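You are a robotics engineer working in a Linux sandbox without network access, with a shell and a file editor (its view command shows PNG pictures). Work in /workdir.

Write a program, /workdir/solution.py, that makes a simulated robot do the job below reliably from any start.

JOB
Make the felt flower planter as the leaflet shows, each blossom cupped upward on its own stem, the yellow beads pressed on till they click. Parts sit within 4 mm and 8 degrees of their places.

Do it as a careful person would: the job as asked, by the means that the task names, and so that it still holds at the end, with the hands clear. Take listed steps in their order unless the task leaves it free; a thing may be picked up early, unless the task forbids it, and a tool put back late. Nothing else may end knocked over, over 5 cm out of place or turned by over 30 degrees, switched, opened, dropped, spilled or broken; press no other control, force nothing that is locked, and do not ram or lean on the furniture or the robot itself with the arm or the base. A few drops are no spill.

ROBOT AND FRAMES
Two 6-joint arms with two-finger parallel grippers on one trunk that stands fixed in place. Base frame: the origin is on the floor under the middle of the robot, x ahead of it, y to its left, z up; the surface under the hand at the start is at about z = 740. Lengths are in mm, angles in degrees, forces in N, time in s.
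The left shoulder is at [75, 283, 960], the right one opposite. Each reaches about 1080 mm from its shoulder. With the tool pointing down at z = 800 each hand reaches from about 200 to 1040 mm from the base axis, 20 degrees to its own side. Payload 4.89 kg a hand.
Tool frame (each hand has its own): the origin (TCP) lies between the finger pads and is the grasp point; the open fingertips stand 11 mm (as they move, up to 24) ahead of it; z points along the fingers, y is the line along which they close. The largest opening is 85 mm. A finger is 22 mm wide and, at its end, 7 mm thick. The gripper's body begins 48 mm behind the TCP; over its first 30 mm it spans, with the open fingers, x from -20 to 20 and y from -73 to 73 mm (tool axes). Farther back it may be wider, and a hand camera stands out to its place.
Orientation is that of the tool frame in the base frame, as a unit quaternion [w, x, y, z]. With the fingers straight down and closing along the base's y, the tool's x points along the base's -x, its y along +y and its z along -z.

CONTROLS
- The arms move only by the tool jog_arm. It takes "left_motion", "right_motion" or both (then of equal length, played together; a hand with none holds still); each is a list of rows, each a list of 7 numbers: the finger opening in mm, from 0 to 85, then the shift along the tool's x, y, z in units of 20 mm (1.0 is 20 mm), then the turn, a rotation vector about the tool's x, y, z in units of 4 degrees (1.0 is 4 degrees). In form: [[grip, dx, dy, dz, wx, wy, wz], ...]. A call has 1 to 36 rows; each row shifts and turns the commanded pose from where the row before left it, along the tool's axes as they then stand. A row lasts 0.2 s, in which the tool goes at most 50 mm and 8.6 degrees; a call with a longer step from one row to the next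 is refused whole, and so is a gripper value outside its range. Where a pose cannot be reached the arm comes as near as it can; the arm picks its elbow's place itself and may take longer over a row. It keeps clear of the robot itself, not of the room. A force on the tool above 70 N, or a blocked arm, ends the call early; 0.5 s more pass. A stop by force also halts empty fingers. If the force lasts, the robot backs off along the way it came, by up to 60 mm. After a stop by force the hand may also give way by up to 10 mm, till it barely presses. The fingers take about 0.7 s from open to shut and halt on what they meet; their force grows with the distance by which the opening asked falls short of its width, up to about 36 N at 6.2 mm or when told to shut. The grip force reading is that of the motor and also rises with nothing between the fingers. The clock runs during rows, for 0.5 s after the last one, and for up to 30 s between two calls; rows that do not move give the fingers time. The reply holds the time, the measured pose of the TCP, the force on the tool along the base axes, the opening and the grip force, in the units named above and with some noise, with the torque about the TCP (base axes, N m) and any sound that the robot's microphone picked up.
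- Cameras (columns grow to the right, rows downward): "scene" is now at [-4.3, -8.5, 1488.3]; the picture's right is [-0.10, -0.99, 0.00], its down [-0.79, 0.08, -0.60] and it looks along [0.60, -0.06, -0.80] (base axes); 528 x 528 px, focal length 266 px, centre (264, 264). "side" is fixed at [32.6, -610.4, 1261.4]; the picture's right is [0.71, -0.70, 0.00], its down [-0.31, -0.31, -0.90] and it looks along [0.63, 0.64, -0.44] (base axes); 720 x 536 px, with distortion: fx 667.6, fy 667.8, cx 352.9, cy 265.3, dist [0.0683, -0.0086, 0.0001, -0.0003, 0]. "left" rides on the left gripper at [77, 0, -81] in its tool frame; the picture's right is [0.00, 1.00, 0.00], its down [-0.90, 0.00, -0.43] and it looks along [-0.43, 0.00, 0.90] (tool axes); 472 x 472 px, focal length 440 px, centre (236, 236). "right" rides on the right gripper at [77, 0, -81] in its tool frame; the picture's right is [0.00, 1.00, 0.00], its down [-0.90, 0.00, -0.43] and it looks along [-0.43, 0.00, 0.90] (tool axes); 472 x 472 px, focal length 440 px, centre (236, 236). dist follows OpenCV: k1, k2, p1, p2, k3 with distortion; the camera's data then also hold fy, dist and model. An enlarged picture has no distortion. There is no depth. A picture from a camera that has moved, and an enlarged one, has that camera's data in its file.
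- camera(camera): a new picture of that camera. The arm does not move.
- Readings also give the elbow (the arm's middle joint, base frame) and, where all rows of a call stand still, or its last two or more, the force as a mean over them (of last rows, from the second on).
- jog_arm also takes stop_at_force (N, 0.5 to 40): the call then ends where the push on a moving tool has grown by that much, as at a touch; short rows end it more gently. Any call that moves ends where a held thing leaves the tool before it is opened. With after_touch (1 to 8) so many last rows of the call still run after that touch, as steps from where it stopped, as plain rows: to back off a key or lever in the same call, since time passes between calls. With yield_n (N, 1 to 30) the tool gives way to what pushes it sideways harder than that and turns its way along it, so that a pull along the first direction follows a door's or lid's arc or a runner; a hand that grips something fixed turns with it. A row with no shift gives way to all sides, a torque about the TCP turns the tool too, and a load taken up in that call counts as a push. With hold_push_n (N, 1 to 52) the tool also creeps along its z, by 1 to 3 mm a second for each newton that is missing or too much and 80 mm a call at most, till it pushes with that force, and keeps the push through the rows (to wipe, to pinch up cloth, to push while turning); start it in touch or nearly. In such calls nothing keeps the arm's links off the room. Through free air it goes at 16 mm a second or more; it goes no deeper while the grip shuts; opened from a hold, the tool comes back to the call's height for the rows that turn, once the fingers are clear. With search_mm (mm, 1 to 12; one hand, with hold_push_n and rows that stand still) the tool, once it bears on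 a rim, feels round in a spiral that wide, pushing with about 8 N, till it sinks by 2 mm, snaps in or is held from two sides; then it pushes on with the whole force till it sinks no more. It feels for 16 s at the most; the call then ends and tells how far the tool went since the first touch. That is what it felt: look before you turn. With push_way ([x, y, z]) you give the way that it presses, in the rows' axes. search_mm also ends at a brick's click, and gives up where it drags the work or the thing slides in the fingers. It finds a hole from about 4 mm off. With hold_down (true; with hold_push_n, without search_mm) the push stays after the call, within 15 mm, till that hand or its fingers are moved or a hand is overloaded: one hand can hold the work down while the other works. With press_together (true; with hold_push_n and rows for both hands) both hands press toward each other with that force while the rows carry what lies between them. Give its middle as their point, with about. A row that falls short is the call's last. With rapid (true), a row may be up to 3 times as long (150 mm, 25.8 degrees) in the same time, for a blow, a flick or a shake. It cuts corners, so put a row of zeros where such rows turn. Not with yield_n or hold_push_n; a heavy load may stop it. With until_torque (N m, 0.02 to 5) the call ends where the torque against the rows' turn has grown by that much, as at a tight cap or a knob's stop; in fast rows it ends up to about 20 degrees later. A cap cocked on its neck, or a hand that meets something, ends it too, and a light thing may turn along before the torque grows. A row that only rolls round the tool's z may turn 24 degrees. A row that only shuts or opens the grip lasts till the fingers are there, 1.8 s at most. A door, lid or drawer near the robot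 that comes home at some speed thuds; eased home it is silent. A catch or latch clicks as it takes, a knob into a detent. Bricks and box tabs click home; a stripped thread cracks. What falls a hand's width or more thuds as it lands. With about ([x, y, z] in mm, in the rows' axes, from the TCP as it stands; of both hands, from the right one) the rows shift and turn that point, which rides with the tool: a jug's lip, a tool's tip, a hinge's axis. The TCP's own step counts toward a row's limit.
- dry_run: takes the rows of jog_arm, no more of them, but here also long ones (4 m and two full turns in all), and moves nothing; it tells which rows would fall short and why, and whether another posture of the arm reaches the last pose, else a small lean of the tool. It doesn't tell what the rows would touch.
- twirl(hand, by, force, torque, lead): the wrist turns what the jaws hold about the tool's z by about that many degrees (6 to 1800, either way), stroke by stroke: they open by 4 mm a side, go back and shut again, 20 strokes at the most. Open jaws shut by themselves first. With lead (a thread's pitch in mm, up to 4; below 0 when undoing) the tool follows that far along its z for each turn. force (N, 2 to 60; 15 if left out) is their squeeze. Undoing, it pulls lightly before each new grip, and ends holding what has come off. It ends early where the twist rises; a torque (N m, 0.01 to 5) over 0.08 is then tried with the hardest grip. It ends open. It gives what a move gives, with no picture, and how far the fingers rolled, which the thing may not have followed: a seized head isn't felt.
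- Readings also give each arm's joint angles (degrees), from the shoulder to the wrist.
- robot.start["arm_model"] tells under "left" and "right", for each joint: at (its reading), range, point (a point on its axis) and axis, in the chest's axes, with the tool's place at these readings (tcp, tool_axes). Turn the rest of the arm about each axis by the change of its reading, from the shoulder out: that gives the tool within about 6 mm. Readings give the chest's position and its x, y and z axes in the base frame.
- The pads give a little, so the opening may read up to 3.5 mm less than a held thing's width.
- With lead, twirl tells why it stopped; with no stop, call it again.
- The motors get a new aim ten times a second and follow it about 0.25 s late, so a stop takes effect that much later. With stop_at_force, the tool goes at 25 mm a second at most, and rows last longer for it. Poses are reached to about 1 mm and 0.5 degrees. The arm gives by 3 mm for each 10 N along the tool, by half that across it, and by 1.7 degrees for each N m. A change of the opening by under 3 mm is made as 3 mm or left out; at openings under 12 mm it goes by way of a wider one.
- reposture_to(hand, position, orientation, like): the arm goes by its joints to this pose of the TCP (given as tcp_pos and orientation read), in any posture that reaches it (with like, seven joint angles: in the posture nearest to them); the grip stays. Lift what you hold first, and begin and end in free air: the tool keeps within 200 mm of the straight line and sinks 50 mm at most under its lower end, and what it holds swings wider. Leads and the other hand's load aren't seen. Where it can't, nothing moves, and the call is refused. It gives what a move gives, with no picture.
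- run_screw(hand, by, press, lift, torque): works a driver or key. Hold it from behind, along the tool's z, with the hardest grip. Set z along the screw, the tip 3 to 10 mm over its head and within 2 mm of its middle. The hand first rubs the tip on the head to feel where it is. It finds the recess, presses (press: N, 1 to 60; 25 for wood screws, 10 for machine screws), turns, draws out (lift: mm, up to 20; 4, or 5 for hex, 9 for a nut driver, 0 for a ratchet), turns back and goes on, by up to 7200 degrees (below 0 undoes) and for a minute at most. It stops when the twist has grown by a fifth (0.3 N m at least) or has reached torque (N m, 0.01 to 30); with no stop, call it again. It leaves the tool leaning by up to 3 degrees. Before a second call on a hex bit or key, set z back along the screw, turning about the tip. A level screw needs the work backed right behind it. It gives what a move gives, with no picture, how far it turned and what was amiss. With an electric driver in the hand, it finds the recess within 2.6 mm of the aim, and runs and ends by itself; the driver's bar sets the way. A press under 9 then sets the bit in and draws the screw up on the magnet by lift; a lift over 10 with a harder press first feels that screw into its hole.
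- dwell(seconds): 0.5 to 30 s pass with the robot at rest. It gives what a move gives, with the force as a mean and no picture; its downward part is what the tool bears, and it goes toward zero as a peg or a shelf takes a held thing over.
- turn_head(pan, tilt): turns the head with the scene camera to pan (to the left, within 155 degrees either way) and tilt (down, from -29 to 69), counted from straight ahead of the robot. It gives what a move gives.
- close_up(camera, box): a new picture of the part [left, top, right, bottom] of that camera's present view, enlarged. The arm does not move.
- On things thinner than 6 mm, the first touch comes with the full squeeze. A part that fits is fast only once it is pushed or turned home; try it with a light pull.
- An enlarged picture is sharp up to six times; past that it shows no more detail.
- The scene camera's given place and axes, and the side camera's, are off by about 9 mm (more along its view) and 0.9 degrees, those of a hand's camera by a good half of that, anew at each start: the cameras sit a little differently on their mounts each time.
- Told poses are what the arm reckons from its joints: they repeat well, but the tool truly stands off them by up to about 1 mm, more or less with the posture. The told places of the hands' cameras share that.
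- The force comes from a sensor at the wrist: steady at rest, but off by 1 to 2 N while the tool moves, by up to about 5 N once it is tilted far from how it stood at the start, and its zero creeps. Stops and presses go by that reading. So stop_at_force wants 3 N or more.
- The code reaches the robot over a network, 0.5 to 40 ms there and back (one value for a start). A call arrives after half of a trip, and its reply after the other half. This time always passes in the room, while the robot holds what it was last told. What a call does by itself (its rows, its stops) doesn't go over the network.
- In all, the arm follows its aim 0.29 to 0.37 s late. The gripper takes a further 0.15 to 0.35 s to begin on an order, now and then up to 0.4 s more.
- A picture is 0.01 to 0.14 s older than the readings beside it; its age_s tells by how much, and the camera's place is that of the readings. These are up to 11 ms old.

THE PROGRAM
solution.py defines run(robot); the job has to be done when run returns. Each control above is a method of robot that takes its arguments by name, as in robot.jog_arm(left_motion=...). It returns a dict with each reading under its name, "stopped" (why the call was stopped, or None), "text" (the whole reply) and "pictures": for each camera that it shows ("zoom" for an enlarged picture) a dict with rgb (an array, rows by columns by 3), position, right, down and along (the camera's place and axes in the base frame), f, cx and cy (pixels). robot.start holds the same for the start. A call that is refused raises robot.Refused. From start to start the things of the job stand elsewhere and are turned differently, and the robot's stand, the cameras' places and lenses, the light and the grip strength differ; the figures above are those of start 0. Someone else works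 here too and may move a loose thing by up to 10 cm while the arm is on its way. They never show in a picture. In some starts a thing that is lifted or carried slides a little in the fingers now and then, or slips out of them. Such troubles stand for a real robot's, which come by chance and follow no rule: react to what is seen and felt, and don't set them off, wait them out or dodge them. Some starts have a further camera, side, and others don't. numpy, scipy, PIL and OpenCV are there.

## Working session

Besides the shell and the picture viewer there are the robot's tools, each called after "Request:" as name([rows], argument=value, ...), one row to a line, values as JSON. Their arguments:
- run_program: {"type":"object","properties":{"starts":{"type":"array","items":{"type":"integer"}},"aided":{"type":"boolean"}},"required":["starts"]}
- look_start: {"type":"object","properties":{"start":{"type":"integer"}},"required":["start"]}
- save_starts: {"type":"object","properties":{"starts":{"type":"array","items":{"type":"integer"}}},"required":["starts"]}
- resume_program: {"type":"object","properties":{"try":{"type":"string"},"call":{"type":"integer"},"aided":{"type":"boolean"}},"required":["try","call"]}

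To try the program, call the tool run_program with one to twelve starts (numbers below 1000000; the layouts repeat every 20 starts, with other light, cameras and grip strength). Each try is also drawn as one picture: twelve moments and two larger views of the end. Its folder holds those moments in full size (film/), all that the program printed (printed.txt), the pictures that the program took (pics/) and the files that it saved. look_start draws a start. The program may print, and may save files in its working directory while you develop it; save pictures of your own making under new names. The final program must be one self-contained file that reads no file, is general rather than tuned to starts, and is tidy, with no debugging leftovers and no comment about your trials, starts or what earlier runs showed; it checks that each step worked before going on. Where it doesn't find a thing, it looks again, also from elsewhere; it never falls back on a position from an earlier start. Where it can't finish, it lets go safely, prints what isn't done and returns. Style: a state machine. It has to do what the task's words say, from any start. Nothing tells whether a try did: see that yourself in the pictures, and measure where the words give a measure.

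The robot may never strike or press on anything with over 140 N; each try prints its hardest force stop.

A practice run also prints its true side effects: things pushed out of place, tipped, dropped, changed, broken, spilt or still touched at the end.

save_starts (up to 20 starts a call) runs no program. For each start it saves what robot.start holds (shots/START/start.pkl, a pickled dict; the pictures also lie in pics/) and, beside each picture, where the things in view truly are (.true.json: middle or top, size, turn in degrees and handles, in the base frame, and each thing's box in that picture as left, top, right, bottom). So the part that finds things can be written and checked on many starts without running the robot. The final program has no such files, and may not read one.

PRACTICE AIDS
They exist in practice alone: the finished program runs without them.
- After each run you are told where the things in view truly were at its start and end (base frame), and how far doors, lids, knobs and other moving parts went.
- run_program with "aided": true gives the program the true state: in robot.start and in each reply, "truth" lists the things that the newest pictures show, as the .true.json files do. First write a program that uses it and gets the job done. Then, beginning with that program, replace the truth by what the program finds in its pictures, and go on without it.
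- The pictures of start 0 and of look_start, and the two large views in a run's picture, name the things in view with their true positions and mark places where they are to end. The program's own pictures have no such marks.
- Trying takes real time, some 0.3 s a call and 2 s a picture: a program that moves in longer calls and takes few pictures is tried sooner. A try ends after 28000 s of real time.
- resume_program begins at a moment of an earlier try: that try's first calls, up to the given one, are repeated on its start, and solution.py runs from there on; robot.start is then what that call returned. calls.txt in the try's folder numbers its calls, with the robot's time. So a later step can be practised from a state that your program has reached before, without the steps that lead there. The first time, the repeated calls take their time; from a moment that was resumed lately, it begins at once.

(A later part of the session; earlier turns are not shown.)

Request:
run_program(starts=[5,1,3])

```text
start 5: the program ran to its end; ended at 4364 s after 2749 calls; force stops 0; side effects: none; picture: runs/029_start5/film.png
truly, at the start (base frame, mm): short stem middle [690.0, 160.0, 802.0], turned -90.0 degrees; felt leaf middle [690.0, -60.0, 786.0], turned -90.0 degrees; large purple blossom middle [520.0, 141.0, 764.0], turned -90.0 degrees; small white blossom middle [590.0, -429.0, 764.0], turned -90.0 degrees; long stem middle [690.0, 112.0, 819.0], turned -90.0 degrees; felt leaf middle [690.0, -120.0, 786.0], turned -90.0 degrees; large pink blossom middle [608.0, 141.0, 764.0], turned -90.0 degrees; small purple blossom middle [515.0, -351.0, 764.0], turned -90.0 degrees; short stem middle [690.0, 16.0, 802.0], turned -90.0 degrees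; felt leaf middle [690.0, -180.0, 786.0], turned -90.0 degrees; large blue blossom middle [520.0, 53.0, 764.0], turned -90.0 degrees; small pink blossom middle [590.0, -351.0, 764.0], turned -90.0 degrees; long stem middle [690.0, 64.0, 819.0], turned -90.0 degrees; felt leaf middle [690.0, -240.0, 786.0], turned -90.0 degrees; large white blossom middle [608.0, 53.0, 764.0], turned -90.0 degrees; small blue blossom middle [515.0, -429.0, 764.0], turned -90.0 degrees
truly, at the end (base frame, mm): short stem middle [690.0, 160.0, 802.0], turned -90.0 degrees; felt leaf middle [690.0, -60.0, 786.0], turned -90.0 degrees; large purple blossom middle [520.0, 141.0, 764.0], turned -90.0 degrees; small white blossom middle [590.0, -429.0, 764.0], turned -90.0 degrees; long stem middle [690.0, 112.0, 819.0], turned -90.0 degrees; felt leaf middle [690.0, -120.0, 786.0], turned -90.0 degrees; large pink blossom middle [608.0, 141.0, 764.0], turned -90.0 degrees; small purple blossom middle [515.0, -351.0, 764.0], turned -90.0 degrees; short stem middle [690.0, 16.0, 802.0], turned -90.0 degrees; felt leaf middle [690.0, -180.0, 786.0], turned -90.0 degrees; large blue blossom middle [520.0, 53.0, 764.0], turned -90.0 degrees; small pink blossom middle [480.0, -249.0, 754.0], turned 65.0 degrees; long stem middle [690.0, 64.0, 819.0], turned -90.0 degrees; felt leaf middle [690.0, -240.0, 786.0], turned -90.0 degrees; large white blossom middle [608.0, 53.0, 764.0], turned -90.0 degrees; small blue blossom middle [515.0, -429.0, 764.0], turned -90.0 degrees
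of flower 3: it is nowhere to be seen
bead of flower 3: it is nowhere to be seen
bead of flower 3: it is nowhere to be seen
bead of flower 3: it is nowhere to be seen
bead of flower 3: it is nowhere to be seen
bead of flower 3: it is nowhere to be seen
bead of flower 3: it is nowhere to be seen
bead of flower 3: it is nowhere to be seen
bead of flower 3: it is nowhere to be seen
bead of flower 3: it is nowhere to be seen
bead of flower 3: it is nowhere to be seen
bead of flower 3: it is nowhere to be seen
bead of flower 3: it is nowhere to be seen
bead of flower 3: it is nowhere to be seen
bead of flower 3: it is nowhere to be seen
DROP bead of flower 2
bead of flower 2: it is nowhere to be seen
bead of flower 2: it is nowhere to be seen
bead of flower 2: it is nowhere to be seen
bead of flower 2: it is nowhere to be seen
bead of flower 2: it is nowhere to be seen
bead of flower 2: it is nowhere to be seen
bead of flower 2: it is nowhere to be seen
bead of flower 2: it is nowhere to be seen
bead of flower 2: it is nowhere to be seen
bead of flower 2: it is nowhere to be seen
bead of flower 2: it is nowhere to be seen
bead of flower 2: it is nowhere to be seen
bead of flower 2: it is nowhere to be seen
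bead of flower 2: it is nowhere to be seen
bead of flower 2: it is nowhere to be seen
bead of flower 4: the left arm has no clear way
bead of flower 4: it is nowhere to be seen
bead of flower 4: it is nowhere to be seen
bead of flower 4: it is nowhere to be seen
bead of flower 4: it is nowhere to be seen
bead of flower 4: it is nowhere to be seen
bead of flower 4: it is nowhere to be seen
bead of flower 4: it is nowhere to be seen
bead of flower 4: it is nowhere to be seen
bead of flower 4: it is nowhere to be seen
bead of flower 4: it is nowhere to be seen
bead of flower 4: it is nowhere to be seen
bead of flower 4: it is nowhere to be seen
bead of flower 4: it is nowhere to be seen
beads [(array([-135., -280.,  -36.]), 0), (array([-135.,   40.,  -36.]), 0)]
Not done: leaf of flower 1, leaf of flower 2, leaf of flower 3, leaf of flower 4, short stem of flower 1, short stem of flower 3, long stem of flower 2, long stem of flower 4, large purple blossom of flower 1, large blue blossom of flower 3, large pink blossom of flower 2, large white blossom of flower 4, small white blossom of flower 1, small pink blossom of flower 3, small purple blossom of flower 2, small blue blossom of flower 4, bead of flower 1, bead of flower 3, bead of flower 2, bead of flower 4

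start 1: the program ran to its end; ended at 681 s after 374 calls; force stops 0; side effects: none; picture: runs/029_start1/film.png
truly, at the start (base frame, mm): short stem middle [740.0, 210.0, 802.0], turned -90.0 degrees; felt leaf middle [740.0, -10.0, 786.0], turned -90.0 degrees; large purple blossom middle [570.0, 191.0, 764.0], turned -90.0 degrees; small white blossom middle [640.0, -379.0, 764.0], turned -90.0 degrees; long stem middle [740.0, 162.0, 819.0], turned -90.0 degrees; felt leaf middle [740.0, -70.0, 786.0], turned -90.0 degrees; large pink blossom middle [658.0, 191.0, 764.0], turned -90.0 degrees; small purple blossom middle [565.0, -301.0, 764.0], turned -90.0 degrees; short stem middle [740.0, 66.0, 802.0], turned -90.0 degrees; felt leaf middle [740.0, -130.0, 786.0], turned -90.0 degrees; large blue blossom middle [570.0, 103.0, 764.0], turned -90.0 degrees; small pink blossom middle [640.0, -301.0, 764.0], turned -90.0 degrees; long stem middle [740.0, 114.0, 819.0], turned -90.0 degrees; felt leaf middle [740.0, -190.0, 786.0], turned -90.0 degrees; large white blossom middle [658.0, 103.0, 764.0], turned -90.0 degrees; small blue blossom middle [565.0, -379.0, 764.0], turned -90.0 degrees
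truly, at the end (base frame, mm): short stem middle [740.0, 210.0, 802.0], turned -90.0 degrees; felt leaf middle [740.0, -10.0, 786.0], turned -90.0 degrees; large purple blossom middle [570.0, 191.0, 764.0], turned -90.0 degrees; small white blossom middle [640.0, -379.0, 764.0], turned -90.0 degrees; long stem middle [740.0, 162.0, 819.0], turned -90.0 degrees; felt leaf middle [740.0, -70.0, 786.0], turned -90.0 degrees; large pink blossom middle [658.0, 191.0, 764.0], turned -90.0 degrees; small purple blossom middle [565.0, -301.0, 764.0], turned -90.0 degrees; short stem middle [740.0, 66.0, 802.0], turned -90.0 degrees; felt leaf middle [740.0, -130.0, 786.0], turned -90.0 degrees; large blue blossom middle [570.0, 103.0, 764.0], turned -90.0 degrees; small pink blossom middle [441.0, -139.0, 745.0], turned -102.0 degrees; long stem middle [740.0, 114.0, 819.0], turned -90.0 degrees; felt leaf middle [740.0, -190.0, 786.0], turned -90.0 degrees; large white blossom middle [658.0, 103.0, 764.0], turned -90.0 degrees; small blue blossom middle [565.0, -379.0, 764.0], turned -90.0 degrees
HID small pink blossom of flower 3
bead of flower 4: the fingers closed to 22.1 mm
bead of flower 4: it is not where it was
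DROP bead of flower 1
DROP bead of flower 3
DROP bead of flower 2
bead of flower 2: the fingers met something on the way down
bead of flower 2: the fingers met something on the way down
DROP bead of flower 4
beads [(array([-136., -276.,  -36.]), 0), (array([-135., -116.,  -36.]), 0), (array([-135.,  163.,  -36.]), 0), (array([-179.,   78.,  -36.]), 0)]
Not done: leaf of flower 1, leaf of flower 2, leaf of flower 3, leaf of flower 4, short stem of flower 1, short stem of flower 3, long stem of flower 2, long stem of flower 4, large purple blossom of flower 1, large blue blossom of flower 3, large pink blossom of flower 2, large white blossom of flower 4, small white blossom of flower 1, small pink blossom of flower 3, small purple blossom of flower 2, small blue blossom of flower 4, bead of flower 1, bead of flower 3, bead of flower 2, bead of flower 4

start 3: the program ran to its end; ended at 305 s after 184 calls; force stops 0; side effects: none; picture: runs/029_start3/film.png
truly, at the start (base frame, mm): short stem middle [790.0, 210.0, 802.0], turned -90.0 degrees; felt leaf middle [790.0, -10.0, 786.0], turned -90.0 degrees; large purple blossom middle [620.0, 191.0, 764.0], turned -90.0 degrees; small white blossom middle [690.0, -379.0, 764.0], turned -90.0 degrees; long stem middle [790.0, 162.0, 819.0], turned -90.0 degrees; felt leaf middle [790.0, -70.0, 786.0], turned -90.0 degrees; large pink blossom middle [708.0, 191.0, 764.0], turned -90.0 degrees; small purple blossom middle [615.0, -301.0, 764.0], turned -90.0 degrees; short stem middle [790.0, 66.0, 802.0], turned -90.0 degrees; felt leaf middle [790.0, -130.0, 786.0], turned -90.0 degrees; large blue blossom middle [620.0, 103.0, 764.0], turned -90.0 degrees; small pink blossom middle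 [690.0, -301.0, 764.0], turned -90.0 degrees; long stem middle [790.0, 114.0, 819.0], turned -90.0 degrees; felt leaf middle [790.0, -190.0, 786.0], turned -90.0 degrees; large white blossom middle [708.0, 103.0, 764.0], turned -90.0 degrees; small blue blossom middle [615.0, -379.0, 764.0], turned -90.0 degrees
truly, at the end (base frame, mm): short stem middle [790.0, 210.0, 802.0], turned -90.0 degrees; felt leaf middle [790.0, -10.0, 786.0], turned -90.0 degrees; large purple blossom middle [620.0, 191.0, 764.0], turned -90.0 degrees; small white blossom middle [690.0, -379.0, 764.0], turned -90.0 degrees; long stem middle [790.0, 162.0, 819.0], turned -90.0 degrees; felt leaf middle [790.0, -70.0, 786.0], turned -90.0 degrees; large pink blossom middle [708.0, 191.0, 764.0], turned -90.0 degrees; small purple blossom middle [736.0, -289.0, 754.0], turned 5.0 degrees; short stem middle [790.0, 66.0, 802.0], turned -90.0 degrees; felt leaf middle [790.0, -130.0, 786.0], turned -90.0 degrees; large blue blossom middle [620.0, 103.0, 764.0], turned -90.0 degrees; small pink blossom middle [690.0, -301.0, 764.0], turned -90.0 degrees; long stem middle [790.0, 114.0, 819.0], turned -90.0 degrees; felt leaf middle [790.0, -190.0, 786.0], turned -90.0 degrees; large white blossom middle [708.0, 103.0, 764.0], turned -90.0 degrees; small blue blossom middle [615.0, -379.0, 764.0], turned -90.0 degrees
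HID small purple blossom of flower 2
bead of flower 1: it is not where it was
bead of flower 1: the fingers closed to 8.4 mm
bead of flower 1: the right arm has no clear way
DROP bead of flower 3
bead of flower 2: the right arm has no clear way
bead of flower 4: the right arm has no clear way
beads [(array([-134., -200.,  -36.]), 0), (array([-179.,  -79.,  -36.]), 0), (array([-135., -280.,  -36.]), 0), (array([-136.,    0.,  -36.]), 0)]
Not done: leaf of flower 1, leaf of flower 2, leaf of flower 3, leaf of flower 4, short stem of flower 1, short stem of flower 3, long stem of flower 2, long stem of flower 4, large purple blossom of flower 1, large blue blossom of flower 3, large pink blossom of flower 2, large white blossom of flower 4, small white blossom of flower 1, small pink blossom of flower 3, small purple blossom of flower 2, small blue blossom of flower 4, bead of flower 1, bead of flower 3, bead of flower 2, bead of flower 4
```

```bash
cd /workdir; ls runs | tail -20; ls runs/029_start5 | head -80; wc -l src/*.py
```

```text
023_start5
024_start1
024_start2
024_start6
025_start2
025_start6
026_start14
026_start18
026_start38
026_start40
026_start41
026_start43
027_start38
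027_start43
028_start3
028_start5
028_start8
029_start1
029_start3
029_start5
001_calibrate_view.pkl
001_calibrate_view.png
002_calibrate_view.pkl
002_calibrate_view.png
003_calibrate_view.pkl
003_calibrate_view.png
004_calibrate_view.pkl
004_calibrate_view.png
005_calibrate_view.pkl
005_calibrate_view.png
006_calibrate_view.pkl
006_calibrate_view.png
007_calibrate_view.pkl
007_calibrate_view.png
008_calibrate_view.pkl
008_calibrate_view.png
009_calibrate_view.pkl
009_calibrate_view.png
010_calibrate_view.pkl
010_calibrate_view.png
011_search.job
012_search_view.pkl
012_search_view.png
013_search_view.pkl
013_search_view.png
014_search_view.pkl
014_search_view.png
015_search_view.pkl
015_search_view.png
016_search_view.pkl
016_search_view.png
017_search_view.pkl
017_search_view.png
018_search_view.pkl
018_search_view.png
019_search_view.pkl
019_search_view.png
020_search_view.pkl
020_search_view.png
021_search_view.pkl
021_search_view.png
022_search_view.pkl
022_search_view.png
023_locate.job
024_locate.jpg
025_locate.job
026_locate.jpg
027_recover.job
028_check.jpg
029_locate.job
030_locate.jpg
030_locate.pkl
031_recover.job
032_check.jpg
033_search.job
034_search_view.pkl
034_search_view.png
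035_search_view.pkl
035_search_view.png
036_search_view.pkl
036_search_view.png
037_locate.job
038_locate.jpg
039_set_down.job
040_search.job
041_search_view.pkl
041_search_view.png
042_search_view.pkl
042_search_view.png
043_search_view.pkl
043_search_view.png
044_locate.job
045_locate.jpg
046_recover.job
047_locate.job
048_locate.jpg
049_recover.job
050_search.job
051_search_view.pkl
051_search_view.png
   110 src/a_geometry.py
   222 src/b_kit.py
   285 src/c_vision.py
   274 src/d_finding.py
   235 src/e_arm.py
   369 src/f_planning.py
   671 src/g_job.py
  2166 total
```

```bash
cd /workdir; cat dev/t12.py; echo ------; cut -c1-220 runs/029_start5/log.txt | head -150
```

```text
KEEP = False
# a small blossom is laid on a bead without the program knowing; two other beads are dropped behind the board
_drops = Counter()
_rng = None
def _choose(self):
    global _rng
    _J['state'] = 'choose'
    _rng = _rng or np.random.default_rng(int(abs(self.robot.start['pictures']['scene']['position'][0]) * 100))
    live = [p for p in self.parts if self.tries[p] <= TRIES]
    beads = [p for p in live if p.kind == 'bead']
    for p in live:
        if p.frame is None:
            self.part = p
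            return State.SEARCH
    if 'hid' not in _J:
        self.part = self.parts[12 + int(_rng.integers(4))]; _J['hid'] = self.part.frame.copy(); _J['hide'] = True
        _J['under'] = min(beads, key=lambda b: b.middle()[0])
        return State.LOCATE
    b = _J['under']
    if self.tries[b] <= TRIES and carry(inverse(self.kit), b.middle())[0] > -90:
        self.part = b
        return State.LOCATE
    for p in beads:
        if lean(p.frame) > 10 or carry(inverse(self.kit), p.middle())[0] > 175:
            self.part = p
            return State.LOCATE
    for p in beads:
        if _drops[p] < 1:
            self.part = p; _drops[p] += 1; self.tries[p] = 0; _J['drop'] = True
            return State.LOCATE
    print('beads', [(carry(inverse(self.kit), p.middle()).round(), round(lean(p.frame))) for p in self.parts[-4:] if p.frame is not None])
    return State.END
Job.choose = _choose
_sd = Job.set_down
def _sdrop(self):
    arm, part = self.arm, self.part
    if _J.pop('hide', False):
        foot = _J['under'].middle() + (-7, 6, 12)
        tool = tool_pose((0, 0, 0), 90) 
        self.go(arm, pose(foot - place(tool @ arm.hold) + Z * 12) @ tool)
        self.let_go(); part.frame, part.rests = _J['hid'], 'holder'
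        arm.move(raised(arm.aim, 60))
        print('HID', part)
        return State.CHOOSE
    if not _J.pop('drop', False):
        return _sd(self)
    for _ in range(80):
        at = carry(self.kit, (_rng.uniform(170, 250), _rng.uniform(-360, -130), BOARD_TOP + _rng.uniform(40, 70)))
        tool = tool_pose(at, _rng.uniform(-60, 60), _rng.uniform(0, 45))
        if self.room().for_arm(arm, tool) > 15 and self.room().reaches(arm, tool):
            break
    self.go(arm, tool)
    L('   DROP', part, at)
    print('DROP', part)
    self.let_go(); part.lose()
    arm.move(raised(arm.aim, 45))
    return State.CHOOSE
Job.set_down = _sdrop
------
    0.0 FIND_KIT  cpu 1
    2.6       r 9  [ 420.  -539.6 1000.1] yaw -0.0 tilt 0.3 open 85.1 gf 0.0 F [-0.4, 0.4, -0.1] 
    4.9       l 8  [419.5 539.8 999.8] yaw 0.0 tilt 0.3 open 85.1 gf 0.0 F [0.8, -0.5, 0.0] 
    4.9 CALIBRATE  cpu 1
    9.4       r 12  [ 487.9 -146.4  971.6] yaw 0.0 tilt 0.0 open 85.1 gf 0.0 F [-0.4, 0.2, -0.4] 
   13.0       r 12  [ 558.6 -201.5  872.6] yaw 85.1 tilt 0.2 open 85.1 gf 0.1 F [0.0, 0.4, 0.0] 
   17.0       r 15  [ 592.9 -217.1  866.3] yaw 0.1 tilt 25.1 open 85.1 gf 0.1 F [-2.1, 1.1, -0.5] 
   19.3       r 7  [519.8 -76.3 864.5] yaw -0.0 tilt 22.1 open 85.1 gf 0.1 F [0.3, -0.2, 0.5] 
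   23.2       r 15  [557.9 -91.3 872.4] yaw -85.1 tilt 0.3 open 85.1 gf 0.2 F [-0.5, 1.3, -0.3] 
   23.2    mount [-2.29  0.07 -5.7 ] [ 0.48 -0.21  0.41] kit [ 555.   -149.82  783.12] -0.15975944725374203 rms 0.0823127796962937 [2, 2, 2, 2, 2, 2, 2, 2, 2, 2, 2, 2, 2, 2]
   23.2 CALIBRATE  cpu 3
   27.1       r 14  [ 420.8 -540.2 1000. ] yaw 0.1 tilt 0.2 open 85.1 gf 0.0 F [-0.2, 1.2, 0.4] 
   31.6       l 19  [ 502.6 -149.5  972. ] yaw 0.0 tilt 0.0 open 85.1 gf 0.0 F [0.0, 0.5, -0.5] 
   35.1       l 12  [ 556.1 -205.1  873.3] yaw 85.1 tilt 0.3 open 85.1 gf 0.0 F [0.0, 0.3, -0.2] 
   38.1       l 10  [ 582.3 -199.6  866.4] yaw 40.2 tilt 24.9 open 85.1 gf 0.1 F [-0.6, 0.2, -0.8] 
   41.5       l 12  [518.9 -81.  864.4] yaw 0.1 tilt 22.0 open 85.1 gf 0.0 F [0.3, -0.8, -0.2] 
   45.4       l 15  [555.8 -96.8 872.7] yaw -85.1 tilt 0.0 open 85.1 gf 0.0 F [0.1, -0.1, -0.5] 
   45.4    mount [1.16 2.02 3.57] [ 0.53 -0.05 -0.12] kit [ 555.32 -149.87  783.26] -0.13425121586001246 rms 0.10239127942135577 [2, 2, 2, 2, 2, 2, 2, 2, 2, 2, 2, 2, 2, 2]
   45.4 SEARCH bead of flower 1 cpu 5
   50.1       l 18  [ 419.89  539.21 1001.07] yaw -0.0 tilt 0.4 open 85.1 gf 0.1 F [0.3, -0.7, -0.4] 
   52.2       r 7  [ 579.5 -366.4 1016.5] yaw 0.1 tilt 10.1 open 85.1 gf 0.1 F [-1.4, 0.0, -0.6] 
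   52.2    examine bead of flower 1 [ 687.68 -406.87  749.12] area 148
   55.3       r 12  [ 656.1 -422.9  929.1] yaw 75.0 tilt 0.3 open 85.1 gf 0.0 F [-1.0, 0.8, -0.6] 
   55.3    -> True [ 683.78 -405.84  756.42] axis [0. 0. 1.]
   55.3    examine bead of flower 3 [ 729.55 -359.75  740.12] area 155
   56.9       r 3  [ 692.6 -381.4  920.8] yaw 75.0 tilt 0.1 open 85.1 gf 0.1 F [-0.2, 0.5, -0.1] 
   56.9    -> True [ 719.7  -359.92  756.41] axis [0. 0. 1.]
   56.9    examine bead of flower 2 [ 490.42 -266.29  749.12] area 152
   59.1       r 7  [ 485.3 -300.6  929.7] yaw 74.9 tilt 0.3 open 85.1 gf 0.0 F [0.0, -0.5, -0.2] 
   62.0       r 11  [ 461.2 -277.3  927.6] yaw -0.1 tilt 5.0 open 85.1 gf 0.0 F [-0.1, 0.0, -0.5] 
   62.0    -> True [ 491.4  -268.81  756.38] axis [0. 0. 1.]
   64.2       r 7  [ 580.4 -117.2 1016.8] yaw -0.1 tilt 10.0 open 85.1 gf 0.0 F [-1.0, 0.7, -0.4] 
   64.2    examine bead of flower 4 [ 744.42 -115.04  740.12] area 80
   67.4       r 12  [712.  -93.3 920.5] yaw -74.8 tilt 0.2 open 85.1 gf 0.0 F [-1.0, -0.4, -0.8] 
   67.4    -> True [ 734.81 -114.22  754.98] axis [0. 0. 1.]
   67.4 LOCATE small pink blossom of flower 3 cpu 5
   67.4    plan small pink blossom of flower 3: right home False width 37.7 cost 5.4 pick yaw -90 tilt 0 put yaw -90 tilt 0 lean 0->0 foot 188.0 end -164.0
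   77.7       r 9  [ 589.7 -353.4  836.3] yaw -90.0 tilt 0.3 open 50.6 gf 0.2 F [0.1, 1.0, -0.2] 
   77.7    fit 024_locate share 0.93 n 313 d [ 0.95  0.46 -0.06] rot [ 0.02 -0.19  0.05] at [ 590.39 -349.47  764.28]
   77.7 PICK small pink blossom of flower 3 cpu 13
   80.8       r 12 {'stop_at_force': 4.0} [ 590.1 -353.5  781.5] yaw -90.0 tilt 0.2 open 49.9 gf 0.0 F [-0.5, 0.6, 0.1] 
   82.3       r 1  [ 590.1 -353.5  781.5] yaw -90.0 tilt 0.3 open 37.1 gf 22.1 F [-0.5, 0.5, 0.3] 
   83.6       r 3  [ 590.  -353.6  804.6] yaw -90.0 tilt 0.3 open 37.1 gf 21.6 F [-0.7, -0.8, -0.5] 
   89.9       r 28  [ 483.7 -258.3  803.2] yaw 89.8 tilt 0.2 open 37.1 gf 22.1 F [-0.6, 0.9, 0.7] 
   91.2       r 1  [ 483.5 -258.3  803.5] yaw 89.8 tilt 0.2 open 45.1 gf 0.1 F [-1.5, 0.5, 1.4] 
   92.2       r 2  [ 484.1 -258.3  863.4] yaw 89.8 tilt 0.2 open 45.1 gf 0.0 F [-0.4, 0.5, 0.0] 
   92.2 LOCATE bead of flower 2 cpu 13
   92.2    plan bead of flower 2: right home False width 15.0 cost 8.4 pick yaw -0 tilt 0 put yaw -0 tilt 0 lean 0->0 foot 188.0 end -164.0
   98.8       r 13  [ 485.9 -269.   830.3] yaw 0.2 tilt 0.2 open 27.2 gf 0.1 F [0.1, -0.1, 0.4] 
   98.8    fit 026_locate share 0.57 n 175 d [-0.38  0.    0.01] rot [0. 0. 0.] at [ 491.02 -268.81  756.39]
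   98.8 PICK bead of flower 2 cpu 17
  102.2       r 13 {'stop_at_force': 4.0} [ 486.6 -269.4  779.6] yaw 0.3 tilt 0.1 open 27.2 gf 0.1 F [-0.1, 0.6, 0.4] ["stopped in row 13 (right hand): the force on the tool changed by as much as was asked; the commanded
  102.2    !!! Trouble('the fingers met something on the way down')
  102.2 RECOVER bead of flower 2 cpu 17
  103.6       r 4  [ 486.  -269.3  830.2] yaw 0.3 tilt 0.2 open 27.2 gf 0.1 F [-0.9, 0.5, -0.3] 
  103.6 CHECK bead of flower 2 cpu 17
  105.1       r 4  [ 514.6 -345.9  897.3] yaw -0.2 tilt 10.1 open 27.2 gf 0.1 F [-0.8, 0.8, -0.7] 
  105.1    fit 028_check share 0.95 n 323 d [ 0.26 -0.07 -0.03] rot [ 0.27 -0.47  0.04] at [ 514.71 -349.78  764.31]
  105.1 LOCATE bead of flower 2 cpu 17
  105.1    plan bead of flower 2: right home False width 15.0 cost 15.2 pick yaw -0 tilt 28 put yaw -0 tilt 28 lean 0->0 foot 188.0 end -164.0
  109.9       r 6  [ 489.  -268.5  836.8] yaw -0.4 tilt 27.8 open 27.2 gf 0.1 F [0.6, 0.2, 0.6] 
  109.9    fit 030_locate share 0.32 n 172 d [ 3.97 -0.63  0.08] rot [0. 0. 0.] at [ 494.98 -269.44  756.46]
  109.9    !!! Trouble('it is not where it was')
  109.9 RECOVER bead of flower 2 cpu 20
  111.4       r 4  [ 489.  -268.5  886. ] yaw -0.4 tilt 27.7 open 27.2 gf 0.1 F [0.7, 0.1, 0.1] 
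  111.4 CHECK bead of flower 2 cpu 20
  113.3       r 6  [ 515.7 -346.5  896.9] yaw -0.2 tilt 9.9 open 27.2 gf 0.1 F [-0.8, 0.6, 0.4] 
  113.3    fit 032_check share 0.95 n 324 d [ 0.5  -0.36 -0.05] rot [ 0.31 -0.52  0.02] at [ 514.94 -350.07  764.29]
  113.3 SEARCH bead of flower 2 cpu 20
  115.1       r 5  [ 455.8 -265.1 1016.8] yaw -0.1 tilt 9.9 open 85.1 gf 0.1 F [-0.5, -0.6, 0.1] 
  115.1    examine bead of flower 2 [ 495.83 -275.43  749.12] area 145
  118.2       r 12  [ 473.3 -295.2  929.8] yaw 75.0 tilt 0.3 open 85.1 gf 0.0 F [-0.2, 0.0, 0.0] 
  118.2    -> True [ 492.94 -275.83  756.34] axis [0. 0. 1.]
  118.2 LOCATE bead of flower 2 cpu 20
  118.2    plan bead of flower 2: right home False width 15.0 cost 16.1 pick yaw -0 tilt 28 put yaw -0 tilt 28 lean 0->0 foot 188.0 end -164.0
  124.6       r 14  [ 494.8 -276.   835.8] yaw 0.1 tilt 28.1 open 27.5 gf 0.0 F [-1.9, 0.3, 0.1] 
  124.6    fit 038_locate share 0.95 n 176 d [0.28 0.23 0.04] rot [0. 0. 0.] at [ 493.22 -275.61  756.38]
  124.6 PICK bead of flower 2 cpu 23
  127.8       r 12 {'stop_at_force': 4.0} [ 495.5 -275.1  781.7] yaw 0.1 tilt 28.1 open 27.5 gf 0.1 F [-1.8, 0.0, -1.0] 
  129.1       r 1  [ 495.4 -275.2  781.7] yaw -0.4 tilt 28.1 open 14.7 gf 22.1 F [-1.6, 1.1, -0.8] 
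  130.1       r 2  [ 495.3 -274.9  802. ] yaw -0.4 tilt 28.1 open 14.7 gf 22.3 F [-1.4, 0.8, -0.9] 
  130.1 SET_DOWN bead of flower 2 cpu 23
  131.4       r 3  [ 422.  -269.1  787.2] yaw -0.4 tilt 28.1 open 14.7 gf 21.2 F [-0.6, 0.3, 0.4] 
  131.4 LOWER bead of flower 2 cpu 23
  133.3       r 6 {'stop_at_force': 4.0} [ 422.1 -269.   772.6] yaw -0.4 tilt 28.1 open 14.7 gf 21.5 F [-1.2, 1.0, -1.5] 
  134.5       r 1  [ 422.1 -269.   772.6] yaw -0.4 tilt 28.1 open 22.1 gf 0.0 F [-1.3, 0.7, -1.4] 
  136.0       r 4  [ 445.5 -268.9  816.5] yaw -0.4 tilt 28.1 open 22.1 gf 0.1 F [-1.4, -0.5, -0.5] 
  136.0 SEARCH bead of flower 2 cpu 23
  138.1       r 7  [ 383.4 -266.3 1017.1] yaw 0.0 tilt 9.8 open 84.8 gf 0.1 F [-0.9, 0.4, -0.9] 
  138.1    examine bead of flower 2 [ 422.24 -269.15  740.12] area 139
  141.2       r 12  [ 405.8 -247.   920.5] yaw -75.2 tilt 0.2 open 84.8 gf 0.1 F [-0.8, 0.5, 0.2] 
  141.2    -> True [ 419.86 -268.88  747.35] axis [0. 0. 1.]
  141.2 LOCATE bead of flower 4 cpu 23
  141.2    plan bead of flower 4: right home False width 15.0 cost 10.1 pick yaw -0 tilt 0 put yaw -0 tilt 0 lean 0->0 foot 188.0 end -164.0
  148.3       r 15  [ 726.3 -114.1  831.4] yaw 0.0 tilt 0.0 open 26.9 gf 0.1 F [-0.1, 0.3, 0.8] 
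  148.3    fit 045_locate share 0.60 n 175 d [-3.12 -2.43 -0.07] rot [0. 0. 0.] at [ 731.69 -116.65  754.9 ]
  148.3 PICK bead of flower 4 cpu 27
  151.4       r 12 {'stop_at_force': 4.0} [ 723.4 -117.   777.2] yaw 0.0 tilt 0.0 open 26.9 gf 0.0 F [-0.3, -0.2, -0.4] 
  152.7       r 1  [ 723.4 -117.1  776.5] yaw 0.0 tilt 0.0 open 10.9 gf 3.9 F [-0.8, 0.4, -0.4] 
  152.7    !!! Trouble('the fingers have only its top')
  152.7 RECOVER bead of flower 4 cpu 27
  154.0       r 1  [ 723.4 -117.1  776.5] yaw 0.0 tilt 0.0 open 22.4 gf 0.1 F [-0.3, 0.6, -0.1] 
  155.4       r 4  [ 722.9 -117.4  826.7] yaw 0.0 tilt 0.0 open 22.4 gf 0.0 F [-0.4, -0.3, 0.2] 
  155.4 LOCATE bead of flower 4 cpu 27
  155.4    plan bead of flower 4: right home False width 15.0 cost 8.7 pick yaw -0 tilt 0 put yaw -0 tilt 0 lean 0->0 foot 188.0 end -164.0
  159.5       r 2  [ 723.3 -116.4  829.3] yaw 0.0 tilt 0.0 open 27.2 gf 0.1 F [-0.5, 0.0, 0.0] 
  159.5    fit 048_locate share 0.64 n 155 d [ 1.37 -0.59 -0.05] rot [0. 0. 0.] at [ 733.06 -117.24  752.43]
  159.5 PICK bead of flower 4 cpu 30
  162.7       r 12 {'stop_at_force': 4.0} [ 724.7 -117.7  774.2] yaw 0.0 tilt 0.0 open 27.2 gf 0.0 F [-0.6, 0.4, 0.7] 
  163.9       r 1  [ 724.7 -117.7  774.2] yaw 0.0 tilt 0.0 open 13.1 gf 14.1 F [-0.6, 0.0, 0.6] 
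  163.9    !!! Trouble('the fingers have only its top')
  163.9 RECOVER bead of flower 4 cpu 30
  165.2       r 1  [ 724.7 -117.7  774.3] yaw 0.0 tilt 0.0 open 22.1 gf 0.2 F [-0.9, 0.2, 0.6] 
  166.7       r 4  [ 724.2 -117.6  824.5] yaw 0.0 tilt 0.0 open 22.1 gf 0.0 F [0.3, 0.1, -0.4] 
  166.7 SEARCH bead of flower 4 cpu 30
  168.6       r 6  [ 697.8 -113.  1016.5] yaw -0.0 tilt 9.8 open 85.1 gf 0.0 F [-1.3, -0.4, -0.4] 
  168.6    examine bead of flower 4 [ 738.71 -117.16  740.12] area 160
  171.7       r 12  [721.7 -94.5 920.8] yaw -74.8 tilt 0.1 open 85.1 gf 0.0 F [-0.6, -0.2, 0.6] 
  171.7    -> True [ 736.44 -118.18  747.36] axis [0. 0. 1.]
  171.7 LOCATE bead of flower 4 cpu 30
  171.7    plan bead of flower 4: right home False width 15.0 cost 7.7 pick yaw -0 tilt 14 put yaw -0 tilt 14 lean 0->0 foot 208.0 end -164.0
  183.4       r 13  [ 737.4 -118.5  823.6] yaw -0.1 tilt 14.1 open 27.2 gf 0.1 F [0.3, 0.1, 0.4] 
  183.4    fit 055_locate share 0.00 n 0 d [0. 0. 0.] rot [0. 0. 0.] at [ 736.44 -118.18  747.36]
  183.4    !!! Trouble('it is not where it was')
  183.4 RECOVER bead of flower 4 cpu 38
  184.9       r 4  [ 737.  -118.3  873.7] yaw -0.2 tilt 14.0 open 27.2 gf 0.1 F [0.8, -0.2, 0.2] 
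  184.9 SEARCH bead of flower 4 cpu 38
  186.6       r 5  [ 701.3 -114.6 1016.7] yaw -0.1 tilt 10.2 open 84.8 gf 0.0 F [-0.9, 0.5, -0.5] 
  186.6    examine bead of flower 4 [ 738.22 -117.7   740.12] area 157
  189.8       r 12  [ 716.3 -138.4  920.8] yaw 74.9 tilt 0.1 open 84.8 gf 0.1 F [0.3, 0.1, 0.4] 
  189.8    -> True [ 735.86 -117.44  747.34] axis [0. 0. 1.]
  189.8 LOCATE bead of flower 4 cpu 39
  189.8    plan bead of flower 4: right home False width 15.0 cost 13.4 pick yaw -0 tilt 14 put yaw -0 tilt 14 lean 0->0 foot 197.0 end -164.0
  198.6       r 13  [ 736.8 -117.   824. ] yaw -0.1 tilt 14.1 open 27.2 gf 0.1 F [0.0, 0.3, 0.8] 
  198.6    fit 062_locate share 0.91 n 29 d [ 0.3  -0.2   0.01] rot [0. 0. 0.] at [ 736.16 -117.64  747.35]
  198.6 PICK bead of flower 4 cpu 44
  201.8       r 12 {'stop_at_force': 4.0} [ 737.6 -117.8  769.8] yaw 0.0 tilt 14.0 open 27.2 gf 0.1 F [0.4, 0.1, 0.9] 
  203.0       r 1  [ 737.6 -117.8  769.7] yaw 0.0 tilt 14.0 open 14.7 gf 20.5 F [0.4, 0.3, 0.9] 
  204.1       r 2  [ 737.4 -117.8  789.8] yaw 0.0 tilt 14.0 open 14.7 gf 21.0 F [-0.6, -0.4, 0.4] 
  204.1 SET_DOWN bead of flower 4 cpu 44
  208.2       r 17  [ 421.8 -109.3  786.3] yaw 0.0 tilt 14.1 open 14.7 gf 21.7 F [0.4, 0.0, -0.5] 
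  208.2 LOWER bead of flower 4 cpu 44
  210.1       r 6 {'stop_at_force': 4.0} [ 421.6 -109.4  769.9] yaw 0.0 tilt 14.0 open 14.7 gf 21.0 F [0.1, -0.3, 0.9] 
  211.4       r 1  [ 421.6 -109.4  769.8] yaw 0.0 tilt 14.0 open 22.1 gf 0.0 F [0.1, 0.0, 0.7] 
  212.8       r 4  [ 409.2 -109.6  818.2] yaw 0.0 tilt 14.0 open 22.1 gf 0.2 F [-0.1, -0.6, -0.1] 
  212.8 SEARCH bead of flower 4 cpu 44
  214.9       r 7  [ 384.9 -105.4 1017.5] yaw -0.0 tilt 10.2 open 85.1 gf 0.1 F [-0.5, 0.6, 0.2] 
  214.9    examine bead of flower 4 [ 422.41 -109.09  740.12] area 126
  218.1       r 12  [ 400.5 -129.4  920.7] yaw 75.0 tilt 0.1 open 85.1 gf 0.0 F [-0.7, -0.4, 0.4] 
  218.1    -> True [ 419.88 -109.27  747.35] axis [0. 0. 1.]
```

```bash
cd /workdir; cut -c1-200 runs/029_start5/log.txt | sed -n '150,330p' | grep -v "^ *[0-9.]* *[rl] [0-9]"; echo; cat runs/029_start5/printed.txt | head -60
```

```text
  218.1    -> True [ 419.88 -109.27  747.35] axis [0. 0. 1.]
  218.1 LOCATE bead of flower 1 cpu 45
  218.1    plan bead of flower 1: right home False width 15.0 cost 8.3 pick yaw -0 tilt 0 put yaw -0 tilt 0 lean 0->0 foot 188.0 end -164.0
  227.4    fit 069_locate share 0.94 n 174 d [ 0.32 -0.15  0.08] rot [0. 0. 0.] at [ 684.1 -406.   756.5]
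  227.4 PICK bead of flower 1 cpu 51
  235.9    DROP bead of flower 1 [ 734.74 -448.95  793.16]
  238.2 SEARCH bead of flower 1 cpu 51
  240.9    examine bead of flower 1 [ 785.74 -472.12  740.12] area 135
  244.0    -> True [ 782.38 -471.8   747.32] axis [0. 0. 1.]
  244.0 LOCATE bead of flower 1 cpu 51
  244.0    plan bead of flower 1: right home False width 15.0 cost 8.8 pick yaw -60 tilt 0 put yaw -60 tilt 0 lean 0->0 foot 188.0 end -164.0
  252.3    fit 075_locate share 0.93 n 175 d [ 0.26 -0.14  0.02] rot [0. 0. 0.] at [ 782.64 -471.94  747.34]
  252.3 PICK bead of flower 1 cpu 55
  258.9 SET_DOWN bead of flower 1 cpu 55
  263.0 LOWER bead of flower 1 cpu 55
  267.7 SEARCH bead of flower 1 cpu 55
  270.4    examine bead of flower 1 [ 421.31 -429.21  740.12] area 118
  273.5    -> True [ 418.92 -429.75  747.39] axis [0. 0. 1.]
  273.5 LOCATE bead of flower 3 cpu 59
  273.5    plan bead of flower 3: right home False width 15.0 cost 8.2 pick yaw 90 tilt 0 put yaw 90 tilt 0 lean 0->0 foot 188.0 end -164.0
  284.6    fit 082_locate share 0.92 n 175 d [ 0.56 -0.14  0.05] rot [0. 0. 0.] at [ 720.26 -360.06  756.46]
  284.6 PICK bead of flower 3 cpu 64
  295.8    DROP bead of flower 3 [ 729.85 -456.54  805.73]
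  298.1 SEARCH bead of flower 3 cpu 64
  300.6    examine bead of flower 3 [ 872.25 -472.52  740.12] area 155
  308.5    -> False
  340.5    examine bead of flower 3 [ 869.93 -471.6   740.12] area 157
  346.7    -> False
  379.0    !!! Trouble('it is nowhere to be seen')
  379.0 RECOVER bead of flower 3 cpu 71
  380.5 SEARCH bead of flower 3 cpu 71
  386.7    examine bead of flower 3 [ 872.23 -472.79  740.12] area 154
  390.9    -> False
  396.2    examine bead of flower 3 [ 868.44 -475.07  740.12] area 60
  398.9    -> False
  430.3    examine bead of flower 3 [ 869.81 -472.01  740.12] area 157
  436.6    -> False
  468.7    !!! Trouble('it is nowhere to be seen')
  468.7 RECOVER bead of flower 3 cpu 79
  470.2 SEARCH bead of flower 3 cpu 79
  476.5    examine bead of flower 3 [ 872.47 -473.04  740.12] area 159
  479.2    -> False
  484.5    examine bead of flower 3 [ 866.87 -475.41  740.12] area 41
  487.2    -> False
  519.0    examine bead of flower 3 [ 869.96 -471.95  740.12] area 159
  524.0    -> False
  556.0    !!! Trouble('it is nowhere to be seen')
  556.0 RECOVER bead of flower 3 cpu 87
  557.5 SEARCH bead of flower 3 cpu 87
  563.9    examine bead of flower 3 [ 871.57 -472.48  740.12] area 150
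  566.6    -> False
  572.0    examine bead of flower 3 [ 869.35 -474.68  740.12] area 77
  575.1    -> False

HID small pink blossom of flower 3
bead of flower 2: the fingers met something on the way down
bead of flower 2: it is not where it was
bead of flower 4: the fingers have only its top
bead of flower 4: the fingers have only its top
bead of flower 4: it is not where it was
DROP bead of flower 1
DROP bead of flower 3
bead of flower 3: it is nowhere to be seen
bead of flower 3: it is nowhere to be seen
bead of flower 3: it is nowhere to be seen
bead of flower 3: it is nowhere to be seen
bead of flower 3: it is nowhere to be seen
bead of flower 3: it is nowhere to be seen
bead of flower 3: it is nowhere to be seen
bead of flower 3: it is nowhere to be seen
bead of flower 3: it is nowhere to be seen
bead of flower 3: it is nowhere to be seen
bead of flower 3: it is nowhere to be seen
bead of flower 3: it is nowhere to be seen
bead of flower 3: it is nowhere to be seen
bead of flower 3: it is nowhere to be seen
bead of flower 3: it is nowhere to be seen
DROP bead of flower 2
bead of flower 2: it is nowhere to be seen
bead of flower 2: it is nowhere to be seen
bead of flower 2: it is nowhere to be seen
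bead of flower 2: it is nowhere to be seen
bead of flower 2: it is nowhere to be seen
bead of flower 2: it is nowhere to be seen
bead of flower 2: it is nowhere to be seen
bead of flower 2: it is nowhere to be seen
bead of flower 2: it is nowhere to be seen
bead of flower 2: it is nowhere to be seen
bead of flower 2: it is nowhere to be seen
bead of flower 2: it is nowhere to be seen
bead of flower 2: it is nowhere to be seen
bead of flower 2: it is nowhere to be seen
bead of flower 2: it is nowhere to be seen
bead of flower 4: the left arm has no clear way
bead of flower 4: it is nowhere to be seen
bead of flower 4: it is nowhere to be seen
bead of flower 4: it is nowhere to be seen
bead of flower 4: it is nowhere to be seen
bead of flower 4: it is nowhere to be seen
bead of flower 4: it is nowhere to be seen
bead of flower 4: it is nowhere to be seen
bead of flower 4: it is nowhere to be seen
bead of flower 4: it is nowhere to be seen
bead of flower 4: it is nowhere to be seen
bead of flower 4: it is nowhere to be seen
bead of flower 4: it is nowhere to be seen
bead of flower 4: it is nowhere to be seen
beads [(array([-135., -280.,  -36.]), 0), (array([-135.,   40.,  -36.]), 0)]
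Not done: leaf of flower 1, leaf of flower 2, leaf of flower 3, leaf of flower 4, short stem of flower 1, short stem of flower 3, long stem of flower 2, long stem of flower 4, large purple blossom of flower 1, large blue blossom of flower 3, large pink blossom of flower 2, large white blossom of flower 4, small white blossom of flower 1, small pink blossom of flower 3, small purple blossom of flower 2, small blue blossom of flower 4, bead of flower 1, bead of flower 3, bead of flower 2, bead of flower 4
```

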